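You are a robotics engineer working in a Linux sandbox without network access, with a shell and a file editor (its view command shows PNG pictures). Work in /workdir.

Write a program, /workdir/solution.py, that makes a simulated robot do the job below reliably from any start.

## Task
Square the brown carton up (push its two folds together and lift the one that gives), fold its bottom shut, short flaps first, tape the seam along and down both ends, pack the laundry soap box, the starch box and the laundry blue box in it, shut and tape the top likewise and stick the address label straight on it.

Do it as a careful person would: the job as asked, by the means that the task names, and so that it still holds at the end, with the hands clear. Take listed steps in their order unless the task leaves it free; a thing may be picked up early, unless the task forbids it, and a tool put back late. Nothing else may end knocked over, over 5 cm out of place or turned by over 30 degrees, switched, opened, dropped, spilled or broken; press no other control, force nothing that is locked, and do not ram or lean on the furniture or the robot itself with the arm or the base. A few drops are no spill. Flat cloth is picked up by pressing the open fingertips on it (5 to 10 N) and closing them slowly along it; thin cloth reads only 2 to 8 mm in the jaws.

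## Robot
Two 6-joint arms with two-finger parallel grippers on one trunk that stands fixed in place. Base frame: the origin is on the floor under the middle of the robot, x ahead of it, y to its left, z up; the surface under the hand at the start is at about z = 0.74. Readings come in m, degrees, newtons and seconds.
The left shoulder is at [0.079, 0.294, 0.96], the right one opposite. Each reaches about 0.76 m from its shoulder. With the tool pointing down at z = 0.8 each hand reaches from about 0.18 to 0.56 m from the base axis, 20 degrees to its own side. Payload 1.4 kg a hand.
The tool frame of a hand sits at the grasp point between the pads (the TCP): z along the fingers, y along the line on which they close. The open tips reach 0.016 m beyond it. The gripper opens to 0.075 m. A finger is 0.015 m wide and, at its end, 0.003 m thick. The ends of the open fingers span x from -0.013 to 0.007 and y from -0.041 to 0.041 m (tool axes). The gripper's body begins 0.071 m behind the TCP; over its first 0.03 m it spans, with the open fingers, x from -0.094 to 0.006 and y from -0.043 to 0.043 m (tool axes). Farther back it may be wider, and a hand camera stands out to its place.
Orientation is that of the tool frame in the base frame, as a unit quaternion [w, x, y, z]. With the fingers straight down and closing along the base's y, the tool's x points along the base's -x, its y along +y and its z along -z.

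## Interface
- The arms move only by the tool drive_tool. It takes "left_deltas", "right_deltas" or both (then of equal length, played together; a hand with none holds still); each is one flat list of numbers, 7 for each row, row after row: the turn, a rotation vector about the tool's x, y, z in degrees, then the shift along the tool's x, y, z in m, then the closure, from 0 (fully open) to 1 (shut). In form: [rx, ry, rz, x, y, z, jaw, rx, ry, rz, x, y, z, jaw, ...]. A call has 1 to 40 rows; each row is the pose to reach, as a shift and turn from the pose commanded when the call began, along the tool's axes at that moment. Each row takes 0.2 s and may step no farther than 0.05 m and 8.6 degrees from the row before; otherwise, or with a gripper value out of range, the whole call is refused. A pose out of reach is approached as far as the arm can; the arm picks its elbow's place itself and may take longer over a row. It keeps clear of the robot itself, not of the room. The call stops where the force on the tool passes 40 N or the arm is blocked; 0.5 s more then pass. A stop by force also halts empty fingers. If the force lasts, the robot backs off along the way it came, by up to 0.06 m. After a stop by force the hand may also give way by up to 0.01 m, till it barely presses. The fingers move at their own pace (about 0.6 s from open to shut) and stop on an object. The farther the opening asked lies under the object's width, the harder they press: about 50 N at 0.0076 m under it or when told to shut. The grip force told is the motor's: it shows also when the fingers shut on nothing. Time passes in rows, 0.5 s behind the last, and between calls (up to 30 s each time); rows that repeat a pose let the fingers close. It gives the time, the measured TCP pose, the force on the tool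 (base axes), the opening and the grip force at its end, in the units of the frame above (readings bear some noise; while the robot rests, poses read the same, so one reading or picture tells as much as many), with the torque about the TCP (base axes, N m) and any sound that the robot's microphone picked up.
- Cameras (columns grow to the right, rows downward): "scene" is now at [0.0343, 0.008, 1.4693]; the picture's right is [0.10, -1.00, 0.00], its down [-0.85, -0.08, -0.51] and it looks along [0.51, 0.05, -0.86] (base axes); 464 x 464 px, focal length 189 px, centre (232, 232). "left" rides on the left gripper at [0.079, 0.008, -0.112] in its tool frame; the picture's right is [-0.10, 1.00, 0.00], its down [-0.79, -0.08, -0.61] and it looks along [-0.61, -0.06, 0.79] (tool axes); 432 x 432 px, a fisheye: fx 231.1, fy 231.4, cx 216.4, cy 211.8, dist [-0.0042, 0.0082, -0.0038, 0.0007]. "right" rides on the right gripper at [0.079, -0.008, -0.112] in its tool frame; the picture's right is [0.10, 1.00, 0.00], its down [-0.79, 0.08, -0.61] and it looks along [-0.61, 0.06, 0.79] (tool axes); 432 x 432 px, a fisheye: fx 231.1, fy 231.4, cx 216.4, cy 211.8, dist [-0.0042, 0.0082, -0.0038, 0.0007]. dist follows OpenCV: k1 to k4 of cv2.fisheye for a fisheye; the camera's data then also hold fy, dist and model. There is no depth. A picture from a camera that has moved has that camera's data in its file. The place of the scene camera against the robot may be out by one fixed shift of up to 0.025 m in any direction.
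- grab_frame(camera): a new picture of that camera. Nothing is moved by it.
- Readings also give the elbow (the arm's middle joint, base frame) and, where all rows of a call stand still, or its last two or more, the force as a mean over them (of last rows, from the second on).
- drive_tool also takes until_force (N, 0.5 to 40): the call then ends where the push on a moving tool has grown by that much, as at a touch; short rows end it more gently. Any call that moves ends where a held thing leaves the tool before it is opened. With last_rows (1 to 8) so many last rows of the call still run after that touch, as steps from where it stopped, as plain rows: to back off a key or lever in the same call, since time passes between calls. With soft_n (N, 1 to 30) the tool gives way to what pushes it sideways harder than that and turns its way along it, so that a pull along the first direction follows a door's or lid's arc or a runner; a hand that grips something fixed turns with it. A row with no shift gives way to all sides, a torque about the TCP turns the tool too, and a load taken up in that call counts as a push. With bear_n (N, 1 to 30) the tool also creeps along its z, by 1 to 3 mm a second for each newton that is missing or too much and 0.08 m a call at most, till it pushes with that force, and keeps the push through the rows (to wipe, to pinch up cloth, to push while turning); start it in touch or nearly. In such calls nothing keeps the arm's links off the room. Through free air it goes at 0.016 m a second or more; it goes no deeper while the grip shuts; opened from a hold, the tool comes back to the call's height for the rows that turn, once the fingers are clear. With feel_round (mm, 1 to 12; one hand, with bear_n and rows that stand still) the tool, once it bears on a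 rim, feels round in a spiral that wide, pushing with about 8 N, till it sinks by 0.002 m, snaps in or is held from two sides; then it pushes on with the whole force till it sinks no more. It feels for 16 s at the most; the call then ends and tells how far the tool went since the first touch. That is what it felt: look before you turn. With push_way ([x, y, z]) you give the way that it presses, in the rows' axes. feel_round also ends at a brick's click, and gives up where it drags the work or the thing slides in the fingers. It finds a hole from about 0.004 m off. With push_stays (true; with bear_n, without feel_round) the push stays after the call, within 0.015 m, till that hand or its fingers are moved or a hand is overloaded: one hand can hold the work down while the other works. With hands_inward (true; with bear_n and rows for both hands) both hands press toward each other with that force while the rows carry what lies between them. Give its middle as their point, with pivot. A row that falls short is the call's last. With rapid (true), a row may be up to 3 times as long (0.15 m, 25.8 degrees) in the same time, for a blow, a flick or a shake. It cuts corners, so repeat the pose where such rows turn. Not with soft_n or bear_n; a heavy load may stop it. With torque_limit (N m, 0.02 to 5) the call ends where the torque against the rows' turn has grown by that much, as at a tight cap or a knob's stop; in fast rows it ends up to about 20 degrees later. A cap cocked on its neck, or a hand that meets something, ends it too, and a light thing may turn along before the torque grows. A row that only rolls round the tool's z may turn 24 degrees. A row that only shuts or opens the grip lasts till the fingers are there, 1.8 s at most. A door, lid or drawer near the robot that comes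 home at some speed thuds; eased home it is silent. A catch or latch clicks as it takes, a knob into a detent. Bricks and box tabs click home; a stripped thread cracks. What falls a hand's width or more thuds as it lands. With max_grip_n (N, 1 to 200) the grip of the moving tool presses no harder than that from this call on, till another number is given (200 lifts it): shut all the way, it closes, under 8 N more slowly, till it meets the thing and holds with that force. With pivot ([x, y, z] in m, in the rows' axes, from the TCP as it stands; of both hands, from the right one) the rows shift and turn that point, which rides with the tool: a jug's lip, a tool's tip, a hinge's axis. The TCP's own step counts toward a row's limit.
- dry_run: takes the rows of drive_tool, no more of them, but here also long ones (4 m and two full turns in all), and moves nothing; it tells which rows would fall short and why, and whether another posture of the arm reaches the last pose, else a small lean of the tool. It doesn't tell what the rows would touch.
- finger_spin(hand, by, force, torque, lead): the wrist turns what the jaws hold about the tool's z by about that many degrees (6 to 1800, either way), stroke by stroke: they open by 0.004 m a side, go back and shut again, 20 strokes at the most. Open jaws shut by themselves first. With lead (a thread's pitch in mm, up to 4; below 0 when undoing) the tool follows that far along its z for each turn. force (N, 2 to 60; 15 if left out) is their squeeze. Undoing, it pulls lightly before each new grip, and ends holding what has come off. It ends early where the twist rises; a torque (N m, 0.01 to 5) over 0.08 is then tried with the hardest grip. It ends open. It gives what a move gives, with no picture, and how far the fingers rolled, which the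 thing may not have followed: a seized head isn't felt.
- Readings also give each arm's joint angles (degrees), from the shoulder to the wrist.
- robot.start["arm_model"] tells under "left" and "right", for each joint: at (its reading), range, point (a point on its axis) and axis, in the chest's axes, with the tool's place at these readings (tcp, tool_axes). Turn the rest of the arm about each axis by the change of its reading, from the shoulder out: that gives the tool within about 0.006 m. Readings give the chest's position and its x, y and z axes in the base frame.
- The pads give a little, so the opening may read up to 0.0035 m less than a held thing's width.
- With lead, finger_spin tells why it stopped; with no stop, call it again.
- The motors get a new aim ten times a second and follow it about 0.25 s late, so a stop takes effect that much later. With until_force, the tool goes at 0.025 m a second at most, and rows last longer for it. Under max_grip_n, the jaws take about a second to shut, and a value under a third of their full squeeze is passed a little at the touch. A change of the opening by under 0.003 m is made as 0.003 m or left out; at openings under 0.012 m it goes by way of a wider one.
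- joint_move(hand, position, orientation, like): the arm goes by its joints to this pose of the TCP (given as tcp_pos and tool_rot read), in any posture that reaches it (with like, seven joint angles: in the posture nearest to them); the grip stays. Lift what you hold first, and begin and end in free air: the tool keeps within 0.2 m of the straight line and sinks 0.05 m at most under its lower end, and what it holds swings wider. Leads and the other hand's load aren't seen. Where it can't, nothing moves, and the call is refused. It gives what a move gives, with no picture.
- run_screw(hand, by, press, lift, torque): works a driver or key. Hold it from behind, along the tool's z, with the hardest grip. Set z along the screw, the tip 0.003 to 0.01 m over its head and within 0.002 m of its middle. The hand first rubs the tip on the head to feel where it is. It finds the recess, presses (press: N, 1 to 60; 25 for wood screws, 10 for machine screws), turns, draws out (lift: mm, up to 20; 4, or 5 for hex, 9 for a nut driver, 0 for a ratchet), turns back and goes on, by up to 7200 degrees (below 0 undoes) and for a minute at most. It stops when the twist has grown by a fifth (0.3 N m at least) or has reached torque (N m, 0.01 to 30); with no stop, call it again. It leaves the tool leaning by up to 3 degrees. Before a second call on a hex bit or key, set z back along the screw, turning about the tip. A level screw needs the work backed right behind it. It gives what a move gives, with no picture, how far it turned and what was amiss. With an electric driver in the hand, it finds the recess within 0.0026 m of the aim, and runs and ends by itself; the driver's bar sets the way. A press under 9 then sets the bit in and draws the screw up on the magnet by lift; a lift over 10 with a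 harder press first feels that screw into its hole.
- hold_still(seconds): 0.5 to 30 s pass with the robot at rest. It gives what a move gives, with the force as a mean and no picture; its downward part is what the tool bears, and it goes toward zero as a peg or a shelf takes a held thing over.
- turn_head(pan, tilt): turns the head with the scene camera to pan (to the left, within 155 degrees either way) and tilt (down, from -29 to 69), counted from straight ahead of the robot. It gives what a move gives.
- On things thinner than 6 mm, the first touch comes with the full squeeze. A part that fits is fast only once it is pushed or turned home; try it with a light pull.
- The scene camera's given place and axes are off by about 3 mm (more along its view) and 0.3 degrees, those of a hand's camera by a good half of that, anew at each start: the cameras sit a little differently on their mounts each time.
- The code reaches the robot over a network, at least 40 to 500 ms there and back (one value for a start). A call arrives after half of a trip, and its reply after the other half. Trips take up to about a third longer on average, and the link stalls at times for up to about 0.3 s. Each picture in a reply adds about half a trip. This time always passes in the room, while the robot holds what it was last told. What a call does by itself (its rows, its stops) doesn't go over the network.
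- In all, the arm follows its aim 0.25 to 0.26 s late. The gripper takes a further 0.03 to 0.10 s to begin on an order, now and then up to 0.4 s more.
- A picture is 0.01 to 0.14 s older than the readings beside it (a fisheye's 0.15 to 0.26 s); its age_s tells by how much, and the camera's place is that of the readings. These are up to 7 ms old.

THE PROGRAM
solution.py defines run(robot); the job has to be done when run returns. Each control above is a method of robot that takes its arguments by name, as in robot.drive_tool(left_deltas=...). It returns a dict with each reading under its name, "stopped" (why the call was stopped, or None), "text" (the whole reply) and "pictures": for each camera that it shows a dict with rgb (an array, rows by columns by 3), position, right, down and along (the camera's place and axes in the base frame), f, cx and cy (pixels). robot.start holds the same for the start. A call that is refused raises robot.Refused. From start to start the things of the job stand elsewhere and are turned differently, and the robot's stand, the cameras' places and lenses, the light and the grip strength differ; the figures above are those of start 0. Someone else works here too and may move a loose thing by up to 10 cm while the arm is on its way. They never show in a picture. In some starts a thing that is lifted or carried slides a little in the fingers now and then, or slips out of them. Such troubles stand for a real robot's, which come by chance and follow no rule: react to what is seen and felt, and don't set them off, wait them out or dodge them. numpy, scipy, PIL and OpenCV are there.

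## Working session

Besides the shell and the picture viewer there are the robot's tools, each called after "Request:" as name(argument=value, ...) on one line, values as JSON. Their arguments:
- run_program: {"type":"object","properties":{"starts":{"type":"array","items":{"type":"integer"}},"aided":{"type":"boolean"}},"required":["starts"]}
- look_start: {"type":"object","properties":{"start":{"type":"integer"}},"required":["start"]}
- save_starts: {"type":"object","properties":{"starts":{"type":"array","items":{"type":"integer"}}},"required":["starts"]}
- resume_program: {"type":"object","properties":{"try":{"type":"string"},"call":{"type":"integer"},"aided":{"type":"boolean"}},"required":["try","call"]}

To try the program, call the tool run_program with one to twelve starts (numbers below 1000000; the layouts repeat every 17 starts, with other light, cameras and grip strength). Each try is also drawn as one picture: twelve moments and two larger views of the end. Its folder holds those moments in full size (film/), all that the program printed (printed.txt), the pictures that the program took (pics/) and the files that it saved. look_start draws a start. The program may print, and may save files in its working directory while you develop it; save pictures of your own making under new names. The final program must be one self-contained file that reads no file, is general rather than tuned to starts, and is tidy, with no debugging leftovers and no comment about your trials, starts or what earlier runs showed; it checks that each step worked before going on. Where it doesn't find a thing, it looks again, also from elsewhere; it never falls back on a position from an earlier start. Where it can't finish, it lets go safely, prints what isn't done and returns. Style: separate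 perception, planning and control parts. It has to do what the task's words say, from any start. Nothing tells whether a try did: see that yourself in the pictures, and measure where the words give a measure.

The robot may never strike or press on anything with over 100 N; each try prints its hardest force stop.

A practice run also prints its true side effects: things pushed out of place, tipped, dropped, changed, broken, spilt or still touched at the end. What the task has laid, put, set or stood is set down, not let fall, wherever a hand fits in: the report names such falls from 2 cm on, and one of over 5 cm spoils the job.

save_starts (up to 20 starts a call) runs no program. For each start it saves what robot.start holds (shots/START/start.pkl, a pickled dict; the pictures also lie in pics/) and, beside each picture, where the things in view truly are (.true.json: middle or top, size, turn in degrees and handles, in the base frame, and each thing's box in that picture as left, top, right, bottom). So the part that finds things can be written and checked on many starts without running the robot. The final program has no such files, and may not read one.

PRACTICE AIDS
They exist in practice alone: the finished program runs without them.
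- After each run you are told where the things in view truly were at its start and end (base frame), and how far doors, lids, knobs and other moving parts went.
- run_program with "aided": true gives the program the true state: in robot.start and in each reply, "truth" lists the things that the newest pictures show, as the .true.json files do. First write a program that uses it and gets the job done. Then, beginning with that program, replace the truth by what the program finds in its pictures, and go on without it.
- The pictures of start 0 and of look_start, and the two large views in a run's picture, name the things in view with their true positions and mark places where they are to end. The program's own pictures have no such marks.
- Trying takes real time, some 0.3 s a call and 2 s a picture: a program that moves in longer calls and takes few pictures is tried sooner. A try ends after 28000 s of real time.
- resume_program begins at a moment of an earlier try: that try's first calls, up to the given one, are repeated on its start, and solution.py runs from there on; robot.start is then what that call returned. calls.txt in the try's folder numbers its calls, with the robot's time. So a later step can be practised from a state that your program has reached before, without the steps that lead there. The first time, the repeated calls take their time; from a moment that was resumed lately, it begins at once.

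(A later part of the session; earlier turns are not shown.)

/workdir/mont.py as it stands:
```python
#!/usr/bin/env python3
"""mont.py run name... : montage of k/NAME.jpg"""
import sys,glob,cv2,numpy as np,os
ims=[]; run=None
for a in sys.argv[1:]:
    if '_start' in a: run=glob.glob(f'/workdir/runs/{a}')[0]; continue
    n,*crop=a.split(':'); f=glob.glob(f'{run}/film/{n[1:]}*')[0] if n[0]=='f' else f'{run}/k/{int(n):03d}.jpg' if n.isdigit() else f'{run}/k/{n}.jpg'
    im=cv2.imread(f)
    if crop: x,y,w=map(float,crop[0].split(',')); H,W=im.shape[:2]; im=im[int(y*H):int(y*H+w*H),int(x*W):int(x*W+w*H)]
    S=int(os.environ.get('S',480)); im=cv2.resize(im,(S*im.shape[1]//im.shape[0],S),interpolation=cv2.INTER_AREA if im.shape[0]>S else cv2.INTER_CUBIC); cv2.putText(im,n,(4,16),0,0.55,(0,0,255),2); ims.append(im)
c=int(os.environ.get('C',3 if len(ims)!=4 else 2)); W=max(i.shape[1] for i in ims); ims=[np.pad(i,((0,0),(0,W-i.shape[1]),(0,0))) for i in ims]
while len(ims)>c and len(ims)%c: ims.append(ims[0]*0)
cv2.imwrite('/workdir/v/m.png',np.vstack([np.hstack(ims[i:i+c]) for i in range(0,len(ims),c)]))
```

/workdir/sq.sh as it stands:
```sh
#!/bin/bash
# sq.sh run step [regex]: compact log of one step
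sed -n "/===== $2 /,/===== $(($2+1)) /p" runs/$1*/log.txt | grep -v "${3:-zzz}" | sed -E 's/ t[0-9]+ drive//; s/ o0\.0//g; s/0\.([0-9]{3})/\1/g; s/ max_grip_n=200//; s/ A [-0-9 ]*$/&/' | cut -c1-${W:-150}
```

```bash
cd /workdir; sed -n 268,497p lib/70_job.py
```

```text
    def ready_gun(self):
        """The gun goes to a place beside the work, turned so that it can be taken the right way round for taping."""
        self.move_gun(gun_rests(self.scene))
        self.gun_rest = self.scene.gun.pose

    def drag_flat(self):
        scene, hands, carton = self.scene, self.hands, self.scene.carton
        choice = plan_dragging(scene)
        arm, (start, goal) = choice.arm, choice.plan
        self.park(*(other for other in scene.arms if other is not arm))
        hands.travel(arm, start.shifted(0.04 * Z), 0)
        hands.settle({arm: start.shifted(0.01 * Z)}, 0.003)
        drag = 2 * unit(goal.p - start.p + 1e-6 * X)
        hands.move(arm, *(Stop(pose, loads=[(pull - 6 * Z, pose(TIP))]) for pose, pull in ((start, 0), (start, drag), (goal, drag))), speed=0.04)
        hands.move(arm, goal, goal.shifted(0.05 * Z))
        scene.put(carton, carton.pose.shifted(goal.p - start.p), 0.015)
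        self.park(arm)
        self.sight(carton, None, 0.015)

    def square(self):
        scene, hands, carton = self.scene, self.hands, self.scene.carton
        left, right = scene.arms
        if carton.square > SQUARE_ENOUGH:
            return
        if carton.square < 10 and squaring_cost(scene) > 8:
            self.drag_flat()
        *choices, shift = plan_squaring(scene)
        at, ground = {choice.arm: choice.plan for choice in choices}, dict.fromkeys(scene.arms, 0.0)
        start = FLAT if carton.square < 10 else carton.square

        def stop(arm, angle, force, up=0.0, down=0.0):
            """The left finger stays low till the carton gives; the right one closes the gap to it."""
            low = at[left](angle, 0.002, ground[left] + np.interp(angle, (15, 28, 75, 90), (0.0005, 0.009, 0.009, 0.003)))
            high = at[right](angle, -0.006, ground[right] + up)
            way = unit(low[1] - high[1])
            if arm is left:
                return Stop(low[0], loads=[(-min(force, 18) * way * (1, 1, 0) - (force / 4 + down) * (angle < 12) * Z, low[1])])
            return Stop(high[0], loads=[(force * way - down * (angle > 90) * Z, high[1])])

        def push(*stages):
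            """Returns how far apart the fingertips then are."""
            hands.follow({arm: [stop(arm, *stage) for stage in stages] for arm in scene.arms}, speed=0.06, spin=15)
            SPY.say('push', stages[-1], *(np.round(1000 * (arm.pose(TIP) - at[arm](stages[-1][0])[0](TIP)) @ carton.pose.R) for arm in scene.arms))  # DEV
            return norm(left.pose(TIP) - right.pose(TIP))

        def open_up(effort, up, down):
            """Pushes the folds of the flat carton together; tells whether it has given."""
            hands.follow({arm: [at[arm](FLAT, 0.012, 0.012)[0]] for arm in scene.arms})
            for arm in scene.arms:
                self.sight(carton, arm, 0.003)
            ground.update(self.feel_table({arm: at[arm](FLAT, 0.012)[0] for arm in scene.arms}, carton.pose.p[2] - carton.height))
            hands.settle({left: at[left](FLAT, 0.004, ground[left] + 0.003)[0], right: at[right](FLAT, 0.006, ground[right] + up)[0]}, 0.0012)
            span = push((FLAT, 0, up, down), (FLAT, 4, up, down))
            stages = [(angle, effort * force, up, down) for angle, force in FOLD_FORCE]
            if span - push(*stages[:3]) < 0.015 and span - push(*stages[3:5]) < 0.03 and span - push(*stages[5:]) > 0.012:
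                return True
            push((20, 5, up), (FLAT, 5, up + 0.004), (FLAT, 0, up + 0.004))
            hands.follow({arm: [at[arm](FLAT, 0.008, 0.012)[0]] for arm in scene.arms})
            return False

        def bend(angle, down):
            return stop(right, angle, max(0, 3 - abs(angle - 92) / 10), 0, down)

        for arm in scene.arms:
            hands.travel(arm, at[arm](start, 0.015, 0.045)[0], 0)
            self.sight(carton, arm, 0.012)
        if start > FLAT:
            hands.settle({arm: at[arm](start, 0.015, 0.009 * (arm is left))[0] for arm in scene.arms}, 0.002)
            push((start, 0), (start, 5), *((angle, 1.1 * force) for angle, force in FOLD_FORCE if angle > start))
        elif not any(open_up(*tactic) for tactic in ((1.0, 0.002, 0.7), (1.15, 0.001, 2), (1.25, 0.004, 2))):
            raise Failed("the carton doesn't open")
        push(*((angle, force) for angle, force in ((45, 8.5), (60, 8.5), (75, 8), (85, 6), (90, 5)) if angle > start))
        hands.move(right, bend(92, 8), speed=0.05, spin=12)
        hands.move(left, at[left](90, 0.02, 0.01)[0], at[left](90, 0.04, 0.04)[0])
        bends = [bend(angle, np.interp(angle, (100, 140), (8, 4))) for angle in np.linspace(100, OVERBEND, 6)]
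        returns = [bend(angle, 2) for angle in np.linspace(OVERBEND - 10, 95, 5)]
        returns += [at[right](88, -0.002)[0], at[right](80, 0.04, 0.03)[0]]
        scene.put(carton, carton.pose * Pose(shift + 0.005 * X), 0.008)
        scene.expect(SQUARE, 92, 4)
        self.park(left)
        hands.move(right, *bends, speed=0.07, spin=12)
        hands.move(right, *returns, speed=0.07, spin=12)
        scene.expect(SQUARE, 80, 7)
        self.sight(carton, None, 0.01)
        if carton.square < SQUARE_ENOUGH:
            raise Failed("the carton is not square")

    def stand_up(self, end):
        """Stands the lying carton up at the place of work, with that end up."""
        scene, hands, carton = self.scene, self.hands, self.scene.carton
        if carton.upper_end() == end:
            return
        self.lay_over()
        if carton.upper_end():
            raise Failed("the carton stands on the wrong end")
        self.square()
        choice = plan_work_place(scene, end, plan_turn)
        arm, turn, wall = choice.arm, choice.plan, upper_wall(carton)
        self.park(*(other for other in scene.arms if other is not arm))
        hands.travel(arm, turn.entry(FLAP + 0.025)[0], FULL_OPENING)
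        self.sight(carton, arm, 0.012)
        hands.settle({arm: turn.entry(FLAP + 0.02)[0]}, 0.003)
        hands.move(arm, turn.entry()[0])
        hands.move(arm, Stop(turn.entry()[1], 0.02), speed=0.04)
        self.pinch_flap(arm)
        self.work_pose = turn.goal
        hands.move(arm, *turn.poses[:-1], turn.poses[-1].shifted(0.012 * Z), speed=0.1)
        hands.touch(arm, turn.poses[-1].shifted(-0.005 * Z))
        scene.put(carton, turn.goal, 0.012)
        scene.expect(carton.slot(end, wall), -5, 6)
        scene.expect(SQUARE, carton.square, 8 if end == BOTTOM else 0.5)
        hands.grip(arm, 0.03)
        hands.move(arm, turn.poses[-1].backed(0.03).shifted(0.045 * Z), speed=0.12)
        self.park(arm)
        self.sight(carton)

    def centre(self, end, leeway=(0.035, 12)):
        """Brings the carton back to the place of work if it has strayed or fallen from there."""
        scene, hands, carton = self.scene, self.hands, self.scene.carton
        self.stand_up(end)
        goal = self.work_pose = min((self.work_pose.turned(rot(Z, flip)) for flip in (0, 180)), key=lambda pose: pose.gap(carton.pose)[1])
        if np.all(np.less(goal.gap(carton.pose), leeway)):
            return
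        choice = plan_sliding(scene, end, goal)
        arm, at = choice.arm, choice.plan
        self.park(*(other for other in scene.arms if other is not arm))
        self.take_flap(arm, lambda: at(0))
        way = [at(share) for share in np.linspace(0, 1, 6)]
        hands.move(arm, *(pose.shifted(0.004 * Z) for pose in way), way[-1], speed=0.06, spin=20)
        hands.grip(arm, 0.02)
        hands.move(arm, way[-1].backed(0.05), speed=0.12)
        scene.put(carton, goal, 0.01)
        self.sight(carton, arm)

    def fold_short(self, end, wall):
        scene, hands, carton = self.scene, self.hands, self.scene.carton
        self.centre(end)
        choice = plan_stroke(scene, end, wall)
        arm, at = choice.arm, choice.plan
        self.park(*(other for other in scene.arms if other is not arm))
        angles = [angle for angle in STROKE[:None if end == BOTTOM else -2] if angle > carton.angle(end, wall) - 15]
        hands.travel(arm, at(angles[0])[0].shifted(0.025 * Z), 0)
        self.sight(carton, arm, 0.01)
        hands.settle({arm: at(angles[0])[0].shifted(0.015 * Z)}, 0.003)
        hands.move(arm, *(Stop(pose, loads=[load]) for pose, load in map(at, angles)), speed=0.06, spin=20)
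        hands.move(arm, *(at(angle)[0].shifted(up * Z) for angle, up in ((90, 0.005), (60, 0.02), (50, 0.06))), speed=0.1)
        scene.expect(carton.slot(end, wall), 70, 10)
        scene.reshape(np.clip(carton.square, 87, 93), 3 if end == BOTTOM else 0.5)
        self.sight(carton, arm, 0.015)
        if carton.angle(end, wall) < 55:
            raise Failed("a short flap has not stayed folded")

    def bend_flap(self, at, end, wall, angles, down):
        """The pinching hand folds a long flap, and presses down so that the carton doesn't tip."""
        carton, stops = self.scene.carton, []
        for angle in angles:
            flap = carton.pose * carton.flap(end, wall, angle)
            force = flap.y * crease_moment(wall, angle) / 0.056
            stops.append(Stop(at(angle), loads=[(force, flap(0.056 * Z)), (-force, flap.p), (-down * (0.1 + angle / 80) * Z, (flap.p + at(angle).p) / 2)]))
        self.hands.move(self.scene.left, *stops, spin=25)
        self.pinch_flap(self.scene.left)
        self.scene.expect(carton.slot(end, wall), angles[-1], 3)

    def fold_long(self, end):
        """The first long flap is folded over the held short ones and then held down while the second is folded."""
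        scene, hands, carton = self.scene, self.hands, self.scene.carton
        left, right = scene.arms
        self.centre(end)
        first, second = long_walls(carton)
        first_pinch, second_pinch, holding, pressing = plan_long_flaps(scene, end)

        def pressed(angle):
            """The push leans toward the flap's normal, so that neither the finger nor the carton slides."""
            pose, point = pressing.plan(angle)
            way = (carton.pose * carton.flap(end, first, 54 + 0.4 * angle)).y
            return Stop(pose, loads=[(1.13 * crease_moment(first, angle) / PRESS_ARM * way, point)])

        self.park(right)
        at = first_pinch.plan
        self.take_flap(left, lambda: at(carton.angle(end, first)))
        start = carton.angle(end, first)
        if max(start, carton.angle(end, second)) < 20:
            hands.travel(right, holding.plan(0.09), FULL_OPENING)
            self.sight(carton, right)
            hands.move(right, holding.plan(0.04))
            hands.settle({right: holding.plan(0.035)}, 0.002)
            hands.move(right, *(Stop(holding.plan(up), loads=[(-force * Z, holding.plan(up)(TIP))]) for up, force in ((0.015, 3), (0, 9))), speed=0.05)
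            self.bend_flap(at, end, first, np.linspace(start, HALF_SHUT, 4)[1:], 4)
            hands.move(right, holding.plan(0.02), holding.plan(0.09))
        last = first_pinch.values["last"]
        self.bend_flap(at, end, first, np.linspace(max(start, HALF_SHUT), last, 4)[1:], 4)
        for wall in SHORT_WALLS:
            scene.expect(carton.slot(end, wall), 88, 3)
        hands.travel(right, pressing.plan(last, 0.035)[0], 0)
        self.sight(carton, right)
        hands.settle({right: pressing.plan(last, 0.015)[0]}, 0.003)
        hands.move(right, pressed(last), speed=0.05)
        hands.follow({left: [Stop(at(last), 0.012)], right: [pressed(last + 4)]}, speed=0.02)
        SPY.say('pressed at', np.round(1000 * (carton.pose * carton.hinge(end, first)).inv()(right.pose(TIP + 0.007 * X))), round(1000 * PRESS_ARM * sin(last + 4)))  # DEV
        if (carton.pose * carton.hinge(end, first)).inv()(right.pose(TIP))[1] < 0.022:
            raise Failed("the finger has slid off the first long flap")
        hands.move(left, at(last).backed(0.05))
        hands.move(right, pressed((last + 89) / 2), pressed(89), speed=0.05)
        scene.expect(carton.slot(end, first), 88, 3)
        at = second_pinch.plan
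        self.take_flap(left, lambda: at(carton.angle(end, second)))
        start = carton.angle(end, second)
        self.bend_flap(at, end, second, [*np.linspace(start, second_pinch.values["last"], 6)[1:], 60, HALF_SHUT], 2)
        hands.move(right, *(pressing.plan(angle, up)[0] for angle, up in ((75, 0), (55, 0.003), (HALF_SHUT, 0.04))))
        way = [carton.pose.toward(self.work_pose, t) * carton.pose.inv() * at(HALF_SHUT) for t in (0.25, 0.5, 0.75, 1)]
        hands.move(left, *way, spin=20)
        hands.grip(left, 0.02)
        hands.move(left, way[-1].backed(0.05), speed=0.12)
        scene.put(carton, self.work_pose, 0.006)
        for wall, angle in ((first, 51), (second, 34)):
            scene.expect(carton.slot(end, wall), angle, 7)
        self.sight(carton, left, least=0.6)
        if not within_span(carton, end):
            raise Failed("the long flaps have not stayed folded")

    def press_seam(self, end):
        scene, hands, carton = self.scene, self.hands, self.scene.carton
        left, at = scene.left, plan_pincer(scene, end).plan
        hands.travel(left, at(0, 0.042)[0], FULL_OPENING)
        self.sight(carton, left, 0.01)
        hands.settle({left: at(0, 0.028)[0]}, 0.002)
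        hands.move(left, *(Stop(*at(progress)) for progress in np.linspace(0, 1, 7)), speed=0.04)
        if abs(seam_of(carton, end).inv()(left.pose(TIP))[1]) > 0.011:
            raise Failed("a finger has slid off a long flap")
```

```bash
cd /workdir; W=220 ./sq.sh 094_start25 1 | head -40
```

```text
5 # ===== 1 make room for the work real 11
5 # plan_clearing left c1.7 flip=0 turn=0 tilt=10 lean=0 (1s)
6 L17 L[388 009 844 F -1 1 2 o75.1] 
7 look left carton 115/0.89 [-7 -8 -0] soap 74/0.86 [-8 -7 0] starch 49/0.56 [-8 -7 0] A 2 0 0 0 0 0 0 0 0
8 L3 L[405 024 813 F -1 -1 1 o75.1] 
9 look left carton 109/0.86 [-7 -8 -0] soap 78/0.86 [-8 -7 0] starch 44/0.53 [-9 -6 0] blue 30/0.93 [-9 -5 -0] A 2 0 0 0 0 0 0 0 0
10 L2 L[404 022 806 F -1 1 1 o75.1] 
11 L3 L[408 019 777 F 1 -2 0 o75.1] 
12 L1 max_grip_n=25 L[408 019 776 F -0 0 2 o47.6] 
13 L5 L[409 020 833 F -2 2 -2 o47.6] 
14 look left carton 91/0.86 [-7 -8 -0] soap 60/0.86 [-8 -6 -0] starch 42/0.54 [-9 -6 0] A 2 0 0 0 0 0 0 0 0
15 L7 L[494 104 827 F -8 2 -0 o47.6] 
15 # resync left [-0.  -0.2  0.4 -4.9  1.4  1. ]
16 t26 joint hand=left position=[4937, 1042, 8266] like=[22.312986738287204, 61.57855477677087, 0.0, 45.91872249209213, 71.4093978123272, 94.32418011329585, 41.40380956107373] orientation=[028009889236658998, -1660586290
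17 L2 L[512 101 826 F -3 0 -4 o47.6] 
18 look left carton 28/0.92 [-7 -8 -0] soap 60/0.77 [-8 -6 1] starch 13/0.90 [-8 -5 0] blue 62/0.75 [-8 -4 -0] A 2 0 0 0 0 0 0 0 0
19 L4 L[507 101 808 F -6 2 25 o47.6] 
20 L3 L[504 101 801 F -11 7 34 o47.6] 
21 L2 L[505 101 802 F -10 7 32 o47.6] 
22 L2 L[504 102 800 F -7 6 36 o47.6] 
23 L18 until_force=8 L[499 103 801 F -1 2 1 o47.6]  !! stopped in row 4 (left hand): the force on the tool passed its limit at 43 N (the readings are from after the stop); the commanded pose is now the measured one
23 # MISHAP a move was stopped in row 4 (left hand): the force on the tool passed its limit at 43 N (the readings are from after the stop); the commanded pose is now the measured one
24 t36 hold_ seconds=1 
25 L7 L[413 015 832 F 4 -3 -1 o47.6] 
26 L4 L[409 016 792 F -0 -0 -0 o47.6] 
27 L2 L[409 017 789 F 0 -0 -0 o47.6] 
28 L18 until_force=8 L[409 016 777 F -2 2 -0 o47.6]  !! stopped in row 14 (left hand): the force on the tool changed by as much as was asked; the commanded pose now lies on the row's line, as far along as the tool got
29 L1 L[409 016 776 F -2 2 1 o67.7] 
30 L4 L[396 022 843 F 1 -0 -1 o67.7] 
31 L17 L[134 522 994 F 1 2 0 o67.7] 
32 look scene carton 59/0.92 [-8 -7 -0] feeder 34/0.31 A 2 0 0 0 0 0 0 0 0
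33 t53 turn_ pan=-10 tilt=50 
34 look scene carton 59/0.92 [-8 -7 -1] feeder 36/0.22 A 2 0 0 0 0 0 0 0 0
35 t55 turn_ pan=-40 tilt=52 
36 look scene carton 58/0.90 [-5 -6 -1] A 2 0 0 0 0 0 0 0 0
37 t57 turn_ pan=-10 tilt=50 
37 # plan_view left c0.0 azimuth=180 elevation=60 distance=0.34 roll=0 aside=-22 (0s)
38 L31 L[310 -152 983 F 0 4 -0] 
38 # resync left [-0.1  1.6 -2.4  1.5  0.6  0. ]
39 t65 joint hand=left position=[3101, -1521, 9829] like=[77.30312332282442, 43.770508441819985, 0.0, 61.329867388467946, 63.50981142416222, 132.7581549722726, -1098672284068125] orientation=[015999136069977708, 92595000
```

```bash
cd /workdir; sed -n 1,60p runs/094_start25/log.txt | cut -c1-260; ls runs/094_start25/k | head -20; sed -n 228,270p lib/70_job.py; cat lib/54_places.py
```

```text
0 # ===== 0 find the things real 0
1 t3 drive L9 L[0.121 0.520 0.999 F 1 1 1 o75.1] sq2 B0,0,?,0 T0,0,?,0 @0.440 -0.169 0.742 y-70 t0
2 t6 drive R11 R[0.120 -0.519 1.000 F 0 -2 1 o75.1] 
3 t7 turn_ pan=-10 tilt=50 
4 look scene carton 59/0.92 [-9 -8 -0] feeder 34/0.30 A 2 0 0 0 0 0 0 0 0
5 t9 turn_ pan=-10 tilt=50 
5 # ===== 1 make room for the work real 11
5 # plan_clearing left c1.7 flip=0 turn=0 tilt=10 lean=0 (1s)
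6 t14 drive L17 L[0.388 0.009 0.844 F -1 1 2 o75.1] 
7 look left carton 115/0.89 [-7 -8 -0] soap 74/0.86 [-8 -7 0] starch 49/0.56 [-8 -7 0] A 2 0 0 0 0 0 0 0 0
8 t16 drive L3 L[0.405 0.024 0.813 F -1 -1 1 o75.1] 
9 look left carton 109/0.86 [-7 -8 -0] soap 78/0.86 [-8 -7 0] starch 44/0.53 [-9 -6 0] blue 30/0.93 [-9 -5 -0] A 2 0 0 0 0 0 0 0 0
10 t18 drive L2 L[0.404 0.022 0.806 F -1 1 1 o75.1] 
11 t19 drive L3 L[0.408 0.019 0.777 F 1 -2 0 o75.1] 
12 t21 drive L1 max_grip_n=25 L[0.408 0.019 0.776 F -0 0 2 o47.6] 
13 t23 drive L5 L[0.409 0.020 0.833 F -2 2 -2 o47.6] 
14 look left carton 91/0.86 [-7 -8 -0] soap 60/0.86 [-8 -6 -0] starch 42/0.54 [-9 -6 0] A 2 0 0 0 0 0 0 0 0
15 t25 drive L7 L[0.494 0.104 0.827 F -8 2 -0 o47.6] 
15 # resync left [-0.  -0.2  0.4 -4.9  1.4  1. ]
16 t26 joint hand=left position=[0.4937, 0.1042, 0.8266] like=[22.312986738287204, 61.57855477677087, 0.0, 45.91872249209213, 71.4093978123272, 94.32418011329585, 41.40380956107373] orientation=[0.028009889236658998, -0.1660586290459069, 0.9853478892181825, 0.
17 t27 drive L2 L[0.512 0.101 0.826 F -3 0 -4 o47.6] 
18 look left carton 28/0.92 [-7 -8 -0] soap 60/0.77 [-8 -6 1] starch 13/0.90 [-8 -5 0] blue 62/0.75 [-8 -4 -0] A 2 0 0 0 0 0 0 0 0
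19 t29 drive L4 L[0.507 0.101 0.808 F -6 2 25 o47.6] 
20 t31 drive L3 L[0.504 0.101 0.801 F -11 7 34 o47.6] 
21 t32 drive L2 L[0.505 0.101 0.802 F -10 7 32 o47.6] 
22 t33 drive L2 L[0.504 0.102 0.800 F -7 6 36 o47.6] 
23 t34 drive L18 until_force=8 L[0.499 0.103 0.801 F -1 2 1 o47.6]  !! stopped in row 4 (left hand): the force on the tool passed its limit at 43 N (the readings are from after the stop); the commanded pose is now the measured one
23 # MISHAP a move was stopped in row 4 (left hand): the force on the tool passed its limit at 43 N (the readings are from after the stop); the commanded pose is now the measured one
24 t36 hold_ seconds=1 
25 t38 drive L7 L[0.413 0.015 0.832 F 4 -3 -1 o47.6] 
26 t40 drive L4 L[0.409 0.016 0.792 F -0 -0 -0 o47.6] 
27 t41 drive L2 L[0.409 0.017 0.789 F 0 -0 -0 o47.6] 
28 t44 drive L18 until_force=8 L[0.409 0.016 0.777 F -2 2 -0 o47.6]  !! stopped in row 14 (left hand): the force on the tool changed by as much as was asked; the commanded pose now lies on the row's line, as far along as the tool got
29 t45 drive L1 max_grip_n=200 L[0.409 0.016 0.776 F -2 2 1 o67.7] 
30 t47 drive L4 L[0.396 0.022 0.843 F 1 -0 -1 o67.7] 
31 t51 drive L17 L[0.134 0.522 0.994 F 1 2 0 o67.7] 
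32 look scene carton 59/0.92 [-8 -7 -0] feeder 34/0.31 A 2 0 0 0 0 0 0 0 0
33 t53 turn_ pan=-10 tilt=50 
34 look scene carton 59/0.92 [-8 -7 -1] feeder 36/0.22 A 2 0 0 0 0 0 0 0 0
35 t55 turn_ pan=-40 tilt=52 
36 look scene carton 58/0.90 [-5 -6 -1] A 2 0 0 0 0 0 0 0 0
37 t57 turn_ pan=-10 tilt=50 
37 # plan_view left c0.0 azimuth=180 elevation=60 distance=0.34 roll=0 aside=-22 (0s)
38 t64 drive L31 L[0.310 -0.152 0.983 F 0 4 -0 o0.0] 
38 # resync left [-0.1  1.6 -2.4  1.5  0.6  0. ]
39 t65 joint hand=left position=[0.3101, -0.1521, 0.9829] like=[77.30312332282442, 43.770508441819985, 0.0, 61.329867388467946, 63.50981142416222, 132.7581549722726, -100.98672284068125] orientation=[0.015999136069977708, 0.9259500000499596, 0.0499973002186803
40 t66 drive L2 L[0.308 -0.159 0.974 F -1 4 -0 o0.0] 
41 look left carton 118/0.91 A 2 0 0 0 0 0 0 0 0
41 look left carton 118/0.91 A 2 0 0 0 0 0 0 0 0
41 # plan_view left c0.1 azimuth=180 elevation=60 distance=0.24 roll=-45 aside=-22 (0s)
42 t70 drive L9 L[0.539 0.038 0.857 F 1 -1 1 o0.0] 
43 look left carton 66/0.91 feeder 108/0.88 [-8 -2 1] soap 30/0.45 [-8 -5 0] A 2 0 0 0 0 0 0 0 0
44 t77 drive L26 L[0.138 0.523 1.003 F -0 1 1 o0.0] 
44 # plan_clearing left c2.2 flip=0 turn=0 tilt=10 lean=0 (1s)
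45 t81 drive L17 L[0.393 0.025 0.848 F -3 2 -0 o75.1] 
46 look left carton 108/0.89 [-5 -4 -1] soap 72/0.85 [-8 -4 0] starch 59/0.80 [-8 -4 0] A 2 0 0 0 0 0 0 0 0
47 t83 drive L3 L[0.404 0.021 0.810 F -0 0 1 o75.1] 
48 look left leaflet 12/0.48 carton 112/0.88 [-5 -4 -0] soap 78/0.86 [-8 -4 0] starch 43/0.46 [-9 -4 0] blue 26/0.92 [-10 -2 -0] A 2 0 0 0 0 0 0 0 0
49 t85 drive L2 L[0.407 0.022 0.807 F 1 -1 1 o75.1] 
50 t86 drive L3 L[0.410 0.019 0.778 F -2 1 1 o75.1] 
004.jpg
004_scene.pkl
007.jpg
007_left.pkl
009.jpg
009_left.pkl
014.jpg
014_left.pkl
018.jpg
018_left.pkl
032.jpg
032_scene.pkl
034.jpg
034_scene.pkl
036.jpg
036_scene.pkl
041.jpg
041_left.pkl
043.jpg
043_left.pkl
        self.take(choice.arm, gun, grip, HANDLE.size[1], FULL_GRIP)
        self.set_down(gun, goal)

    def tip_gun_over(self):
        scene, hands, gun = self.scene, self.hands, self.scene.gun
        choice = plan_gun_tipping(scene)
        arm, (high, start, goal) = choice.arm, choice.plan
        self.park(*(other for other in scene.arms if other is not arm))
        hands.travel(arm, high, 0)
        hands.move(arm, start, goal, speed=0.04)
        hands.move(arm, goal.shifted(0.07 * Z))
        scene.lay(gun, gun.UPRIGHT, Pose((*gun.pose(-0.075 * Z)[:2], TABLE_Z + gun.height), rot(Z, yaw_of(gun.pose.x))))
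        self.park(arm)
        self.sight(gun, None, 0.015)

    def turn_gun_over(self):
        scene, hands, gun, right = self.scene, self.hands, self.scene.gun, self.scene.right
        flip = plan_gun_flip(scene).plan
        if flip.start.gap(gun.pose)[0] > 0.001:
            self.move_gun([(0, flip.start)])
        self.take(right, gun, flip.grip, HANDLE.size[1], FULL_GRIP)
        hands.travel(right, flip.high)
        for force in (*LOOSENING, FULL_GRIP):
            hands.grip(right, 0, force)
        gun.put(right.pose * flip.new_grip.inv(), right)
        gun.way, gun.rest = gun.UPRIGHT, flip.goal
        scene.belief.renew(gun, 2 * GRIPPED)
        self.sight(gun, right)
        self.set_down(gun, flip.goal)

    # ---- The steps ----

    def find_things(self):
        self.survey(list(self.scene.marks))

    def make_room(self):
        for box in self.scene.boxes:
            if norm(box.pose.p[:2] - WORK_PLACE) < ELBOW_ROOM:
                self.carry(box, plan_clearing(self.scene, box))
        self.ready_gun()

    def ready_gun(self):
        """The gun goes to a place beside the work, turned so that it can be taken the right way round for taping."""


# ============================================================================
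# Planning: where to work
# ============================================================================

WORK_PLACE, WORK_HEADING = vec(0.41, -0.15), -52
ELBOW_ROOM = 0.18   # no box is to lie nearer to the place of work


def plan_gun_move(scene, goal):
    """The grip, if possible with the camera on the handle's side, by which the gun goes to one of the ranked poses `goal`."""
    def build(goal, tilt, turn, lean):
        grip = handle_grip(turn + 180, 180 - tilt) if scene.gun.way == scene.gun.OVERTURNED else handle_grip(turn, tilt)
        return (leaning(grip, lean), goal), [pose.backed(back) for pose in (scene.gun.pose * leaning(grip, lean), goal * grip) for back in (0, 0.07)]

    room = Room.of(scene, scene.right, (scene.gun, scene.table, scene.left))
    return need(choose(scene.right, build, room, hand=OPEN_HAND, goal=sorted(goal, key=lambda item: item[0])[:40], turn=ranked(6.0, 0, 180),
                       tilt=ranked(0.5, 15, 25, 5, 35, -5, 45, -15), lean=around(0, 14, 2, 8.0)), "move the tape gun")


def gun_rests(scene):
    """Ranked poses, clear of the work, from which the gun can be taken with the taping grip."""
    room, rests = Room.of(scene, None, (scene.gun, scene.table)), []
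    for x, y, yaw in product(np.arange(0.26, 0.58, 0.04), np.arange(-0.74, -0.44, 0.04), range(-180, 180, 15)):
        rest = Pose((x, y, TABLE_Z + scene.gun.height), rot(Z, yaw))
        margin = scene.right.margin(rest * TAPING_GRIP, (rest * TAPING_GRIP).backed(0.07))
        if margin > 5 and table_margin(scene, scene.gun.hull(rest)[1].corners()) > 0.04:
            balls = cover(scene.gun.hull(rest))
            apart = np.linalg.norm(balls[:, :2] - WORK_PLACE, axis=1).min()
            cost = 14 * lack(margin, 15) + 20 * lack(room.gap(balls), 0.09) + 20 * lack(apart - 0.25, 0.1)
            cost += 20 * max(0, norm(rest.p[:2] - scene.right.mount[:2]) - 0.42)
            rests.append((cost + 5 * norm(rest.p - scene.gun.pose.p) + abs(wrap(yaw - yaw_of(scene.gun.pose.x))) / 100, rest))
    return rests


Flip = namedtuple("Flip", "start grip high new_grip goal")


def plan_gun_flip(scene):
    """The overturned gun is taken at `start` and lifted high, where it swings down in the loosened fingers; then it is laid on its plate."""
    gun, right = scene.gun, scene.right
    room, table, rests = Room.of(scene, right, (gun, scene.table, scene.left)), Room([scene.table]), gun_rests(scene)

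    def lifting(grip, start, inward):
        tool = start * grip
        high = Pose(vec(*(tool.p + inward * unit(right.mount - tool.p))[:2], TABLE_Z + 0.265), rot(start.y, 12) @ tool.R)
        return (start, grip, high), [tool, tool.backed(0.07), high]

    def laying(grip, goal):
        return (grip, goal), [(goal * grip).backed(back) for back in (0, 0.07)]

    starts, flips = [(0, gun.pose)] + [(cost + 12, rest * Pose(R=rot(Y, -4) @ rot(X, 180))) for cost, rest in rests], []
    for turn in (0, 180):
        up = choose(right, partial(lifting, handle_grip(turn, 135, -0.09)), room, table, OPEN_HAND, start=starts, inward=ranked(1.0, 0, 0.05, 0.1))
        down = choose(right, partial(laying, handle_grip(turn, 45, -0.09)), room, table, OPEN_HAND, goal=rests)
        if up.plan and down.plan:
            flips.append(Choice(up.cost + down.cost, right, Flip(*up.plan, *down.plan), None))
    return need(min(flips, key=lambda flip: flip.cost, default=NO_CHOICE), "turn the tape gun over")


def plan_gun_tipping(scene):
    """A fingertip pushes the gun that stands on an edge over on to its plate. The plan is the hand's way."""
    gun, best = scene.gun, POOR_CHOICE

    def build(azimuth, tilt):
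        way = [tool_at(gun.pose(ROLL + back * Z) + up * Z, pointing(azimuth, tilt), TIP) for back, up in ((0.06, 0.1), (0.06, 0.035), (-0.04, 0.04))]
        return way, way

    for arm in scene.arms:
        best = choose(arm, build, Room.of(scene, arm, (gun, *scene.arms)), best=best, azimuth=around(yaw_of(-gun.pose.z), 30, 6, 0.5),
                      tilt=ranked(0.7, 12, 24, 0, 36, 48))
    return need(best, "tip the tape gun over")


def work_costs(scene, pose, end):
    """The costs of all that is done to that end of the carton at `pose`, one after the other."""
    done = {(BOTTOM, wall): 90 for wall in range(4) if end == TOP}
    opened = scene.imagine(pose, done)
    half_shut = scene.imagine(pose, {**done, **{(end, wall): 85 for wall in SHORT_WALLS}})
    shut = scene.imagine(pose, {**done, **{(end, wall): 90 for wall in range(4)}})
    yield 14 * lack(scene.right.margin(*(gun_at(seam_of(shut.carton, end), *key) * TAPING_GRIP for key in GUN_KEYS)), 15)
    yield plan_pincer(shut, end).cost
    yield plan_anchor(shut, end).cost
    yield sum(choice.cost for choice in plan_long_flaps(half_shut, end))
    for wall in SHORT_WALLS:
        yield plan_stroke(opened, end, wall).cost
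    if end == BOTTOM:
        yield sum(choice.cost for choice in plan_squeeze(shut)[1])
        return
    yield plan_label(shut).cost
    for box in scene.boxes:
        yield plan_packing(opened, box, None).cost


def plan_work_place(scene, end, plan_getting_there):
    """The choice that `plan_getting_there` gives for the pose at which the work on that end goes best."""
    room, places = Room.of(scene, None, (scene.carton, scene.table)), []
    for dx, dy, turn in product(np.arange(-0.06, 0.09, 0.02), np.arange(-0.12, 0.07, 0.03), (0, 4, -4, 8, -8)):
        pose = standing(WORK_PLACE + (dx, dy), WORK_HEADING + turn, end)
        base = Block(Pose((*pose.p[:2], TABLE_Z + 0.03), pose.R), (LENGTH, WIDTH, 0))
        cost = 25 * lack(room.gap(cover([base])), 0.06) + 12 * lack(table_margin(scene, base.corners()) + 0.04, 0.06)
        places.append((cost + 20 * math.hypot(dx, dy) + abs(turn) / 4, pose))
    best = POOR_CHOICE
    for count, (cost, pose) in enumerate(sorted(places, key=lambda place: place[0])):
        if best.cost < max(cost, (24 if end == BOTTOM else 44) + count):
            break
        try:
            for part in work_costs(scene, pose, end):
                cost += part
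                if cost > best.cost:
                    break
            else:
                choice = plan_getting_there(scene, end, pose)
                best = min(best, choice._replace(cost=cost + choice.cost), key=lambda choice: choice.cost)
        except Failed:
            continue
    return need(best, "bring the carton to a place of work")
```

```bash
cd /workdir; S=420 C=3 ./mont.py 094_start25 4 7 9 14 18 32
```

```text
(no output)
```

View /workdir/v/m.png

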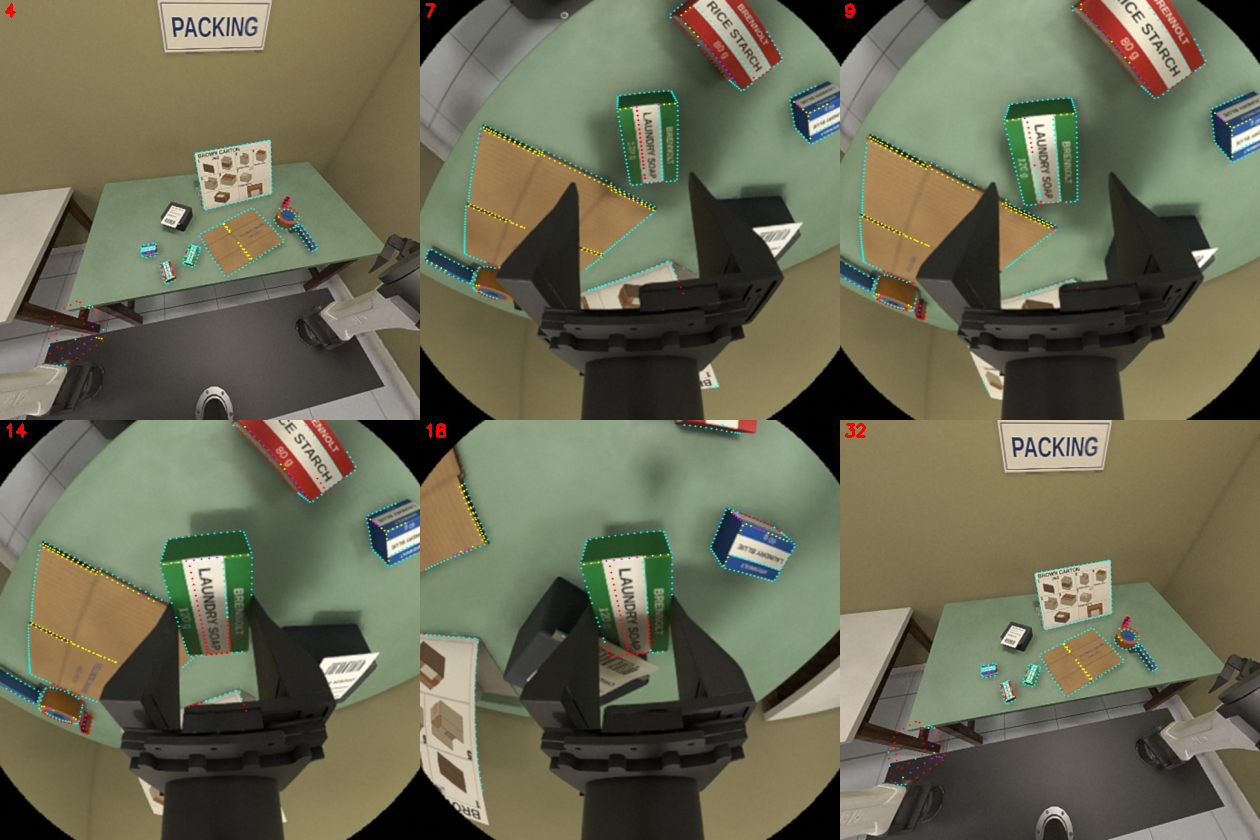

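```bash
cd /workdir; cat lib/45_scene.py; cat lib/40_perception.py | sed -n 1,340p | grep -n "^def \|^class " 
```

```text
RESTING = vec(1, 1, 0, 0, 0, 600)   # how a thing on the table can stray, for each metre of doubt
GRIPPED = vec(0.003, 0.004, 0.002, 1.5, 4, 3)   # how a thing can sit in a hand, in the tool's axes


class Scene:
    """All that is known of the room, kept up to date from pictures."""

    def __init__(self, start):
        self.arms = self.left, self.right = Arm("left"), Arm("right")
        self.mount = Mount()
        self.carton, self.gun, self.feeder, self.leaflet = Carton(), TapeGun(), label_feeder(), leaflet()
        self.boxes = [Packet("laundry soap box", (0.085, 0.048, 0.030), GREEN), Packet("starch box", (0.075, 0.046, 0.036), RED),
                      Packet("laundry blue box", (0.060, 0.042, 0.034), BLUE)]
        self.marks = {self.leaflet: WHITE, self.gun: ORANGE, self.carton: BROWN, self.feeder: WHITE,
                      **{box: box.colour for box in self.boxes}}
        self.table = None
        self.guesses = {}   # for each thing the ways and poses in which the last search took it to lie, the likeliest first
        self.belief = Belief([self.mount, *self.arms, *self.marks])
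        for unknown in (self.mount, *self.arms):
            self.belief.renew(unknown, unknown.SPREAD)
        self.read(start)
        self.lens = {arm: arm.reading.inv() * View(start["pictures"][arm.name]).given for arm in self.arms}
        self.seen_from = {arm: arm.reading for arm in self.arms}

    def read(self, reply):
        for arm in self.arms:
            turn = Rotation.from_quat(np.roll(reply[arm.name + "_tool_rot"], -1)).as_matrix()
            arm.reading, arm.opening = Pose(reply[arm.name + "_tcp_pos"], turn), reply[arm.name + "_opening"]

    def things(self):
        return [thing for thing in self.marks if thing.found]

    def held_by(self, arm):
        return [thing for thing in self.marks if thing.holder is arm]

    def put(self, thing, pose, doubt):
        thing.put(pose)
        thing.found, thing.rest = True, pose
        self.belief.renew(thing, RESTING * doubt + vec(0, 0, 0.0005, 0.1, 0.1, 0))

    def lay(self, thing, way, pose):
        thing.lying(way)
        self.put(thing, pose, 0.012)
        if thing is self.carton:
            self.expect(SQUARE, thing.square, 0.5 if thing.taped else min(thing.square / 4, 9))

    def hold(self, thing, arm):
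        thing.rest, thing.home = thing.pose, thing.home or thing.pose
        tipping = np.degrees(np.arcsin(arm.pose.y[2]))
        thing.put(thing.pose.turned(rot(cross(arm.pose.y, Z), tipping * (abs(tipping) > 8)), arm.pose.p), arm)
        self.belief.renew(thing, GRIPPED)

    def empty_feeder(self):
        self.feeder.own_parts, self.marks[self.feeder] = self.feeder.own_parts[:1], DARK

    def expect(self, slot, angle, doubt):
        """Tells what an angle of the carton should now be."""
        self.carton.values[slot] = angle
        self.belief.renew(self.carton, [doubt], slot)

    def reshape(self, angle, doubt):
        """Tells that the carton is now opened by that angle, with its middle where it was."""
        carton, middle = self.carton, self.carton.middle()
        self.expect(SQUARE, angle, doubt)
        self.put(carton, carton.pose.shifted(middle - carton.middle()), 0.003)

    def bodies(self):
        return np.vstack([arm.body() for arm in self.arms])

    def camera(self, view, arm):
        return arm.pose * self.lens[arm] if arm else self.mount.true(view.given)

    def learn(self, view, arm, things):
        return self.belief.update(view, arm or self.mount, partial(self.camera, view, arm), things, self.bodies)

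    def absorb(self, view, arm=None):
        """Learns from a view of the scene camera or of an arm's camera, but not from things that are not where they should be.

        Returns for each thing how much of its rim is in view and the share of it that was found.
        """
        if arm:
            arm.reading = view.given * self.lens[arm].inv()
        for moved in (other for other in self.arms if other is arm or self.held_by(other)):
            shift, turn = moved.reading.gap(self.seen_from[moved])
            self.seen_from[moved] = moved.reading
            self.belief.loosen(moved, moved.DRIFT * min(1.5, 0.4 + shift / 0.15 + turn / 40))
        before, seen = self.belief.snapshot(), self.learn(view, arm, self.things())
        strays = {thing for thing, (count, share) in seen.items() if count >= 15 and share < 0.3}
        if strays:
            self.belief.restore(before)
            if len(strays) < len(seen):
                seen.update(self.learn(view, arm, [thing for thing in seen if thing not in strays]))
        return defaultdict(lambda: (0, 0.0), seen)

    def pick(self, view, arm, thing, guesses):
        """Acts on that one of the guesses about a thing which a view bears out best."""
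        def support(guess):
            before = self.belief.snapshot()
            guess()
            count, _ = self.learn(view, arm, self.things())[thing]
            self.belief.restore(before)
            if count == 0:
                return -math.inf
            own = view.outline.owner == view.outline.things.index(thing)
            return np.sum(view.matched[own] - 0.5)

        max(guesses, key=support)()
        self.learn(view, arm, self.things())

    def imagine(self, pose, angles, square=90):
        """The same scene with the carton at `pose`, and with its flaps {(end, wall): angle} folded."""
        scene, carton = copy.copy(self), Carton()
        carton.put(pose)
        carton.found, carton.values[SQUARE] = True, square
        for flap, angle in angles.items():
            carton.values[carton.slot(*flap)] = angle
        scene.carton, scene.marks = carton, {carton if thing is self.carton else thing: colour for thing, colour in self.marks.items()}
        return scene

    def discover(self, view, arm, wanted, fallen):
        """Searches a view for the table and the wanted things, which may have fallen; returns those that it doesn't show."""
        view.pose = self.camera(view, arm)
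        self.table = self.table or find_table(view)
        if self.table is None:
            return wanted
        pixels = np.moveaxis(np.mgrid[:view.rgb.shape[0]:4, :view.rgb.shape[1]:4][::-1], 0, -1) + 1.5
        behind = view.hidden(view.on_level(pixels, TABLE_Z).reshape(-1, 3), self.bodies()).reshape(pixels.shape[:2])
        behind = np.kron(behind, np.ones((4, 4), bool))[:view.rgb.shape[0], :view.rgb.shape[1]]
        for thing in wanted:
            thing.found = False
        for thing in (thing for thing in self.marks if thing in wanted):
            taken = paint(view, [block for other in self.things() for block in other.blocks() if thing is not self.carton]) >= 0
            covered, finds = behind | ndimage.binary_dilation(taken, iterations=2), []
            for way in range(thing.WAYS if fallen else 1):
                thing.put(thing.lying(way))
                score, pose = search(view, thing, self.marks[thing], self.table, covered)
                finds += [(score * 0.99 ** way, way, pose)] if pose else []
            self.guesses[thing] = [find[1:] for find in sorted(finds, key=lambda find: -find[0])[:6]]
            if finds:
                self.lay(thing, *self.guesses[thing][0])
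        seen = self.absorb(view, arm)
        for thing in wanted:
            thing.found = thing.found and seen[thing][1] > 0.3
        return [thing for thing in wanted if not thing.found]

    def reconsider(self, view, arm, thing):
        """Makes out from a close view how a thing lies that has been searched for, and how the carton is folded."""
        if self.guesses[thing]:
            self.pick(view, arm, thing, [partial(self.lay, thing, *guess) for guess in self.guesses[thing]])
        else:
            self.belief.loosen(thing, RESTING * 0.008)
            self.absorb(view, arm)
        end = self.carton.upper_end()
        if thing is self.carton and end and end not in thing.taped:
            for wall in LONG_WALLS + SHORT_WALLS:
                under = wall in SHORT_WALLS and max(thing.angle(end, other) for other in LONG_WALLS) > 25
                self.pick(view, arm, thing, [partial(self.expect, thing.slot(end, wall), angle, 9) for angle in (80, 60, 40, 20, 0)[:1 if under else None]])
        return self.absorb(view, arm)[thing]

    def note_contents(self, view, arm):
        """Notes which boxes a view into the open carton shows inside of it."""
        self.absorb(view, arm)
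        corners = Block(self.carton.pose, (LENGTH, WIDTH, HEIGHT)).corners()
        mouth = np.zeros(view.rgb.shape[:2], np.uint8)
        cv2.fillConvexPoly(mouth, cv2.convexHull(np.int32(view.project(corners[CORNERS[:, 2] > 0]))), 1)
        pixel_area = (norm(view.pose.p - self.carton.pose.p) / view.focal[0]) ** 2
        for box in self.boxes:
            area = np.sum((view.shares[box.colour] > 0.5) * mouth) * pixel_area
            SPY.say('inside', box.name, round(area * 1e6))  # DEV
            if area > 0.00015 and not box.found:
                box.packed = True
7:def ramp(x, low, high):
11:def colour_shares(rgb):
30:class View:
76:def sample(image, pixels):
85:class Outline:
155:def match_edges(outline, where, quality, slopes, start, tries):
178:class Mount:
193:class Belief:
273:def find_table(view):
285:def paint(view, blocks):
293:def search(view, thing, colour, table, covered):
320:def taped_share(view, seam, side):
330:def white_patch(view, plane, size):
```

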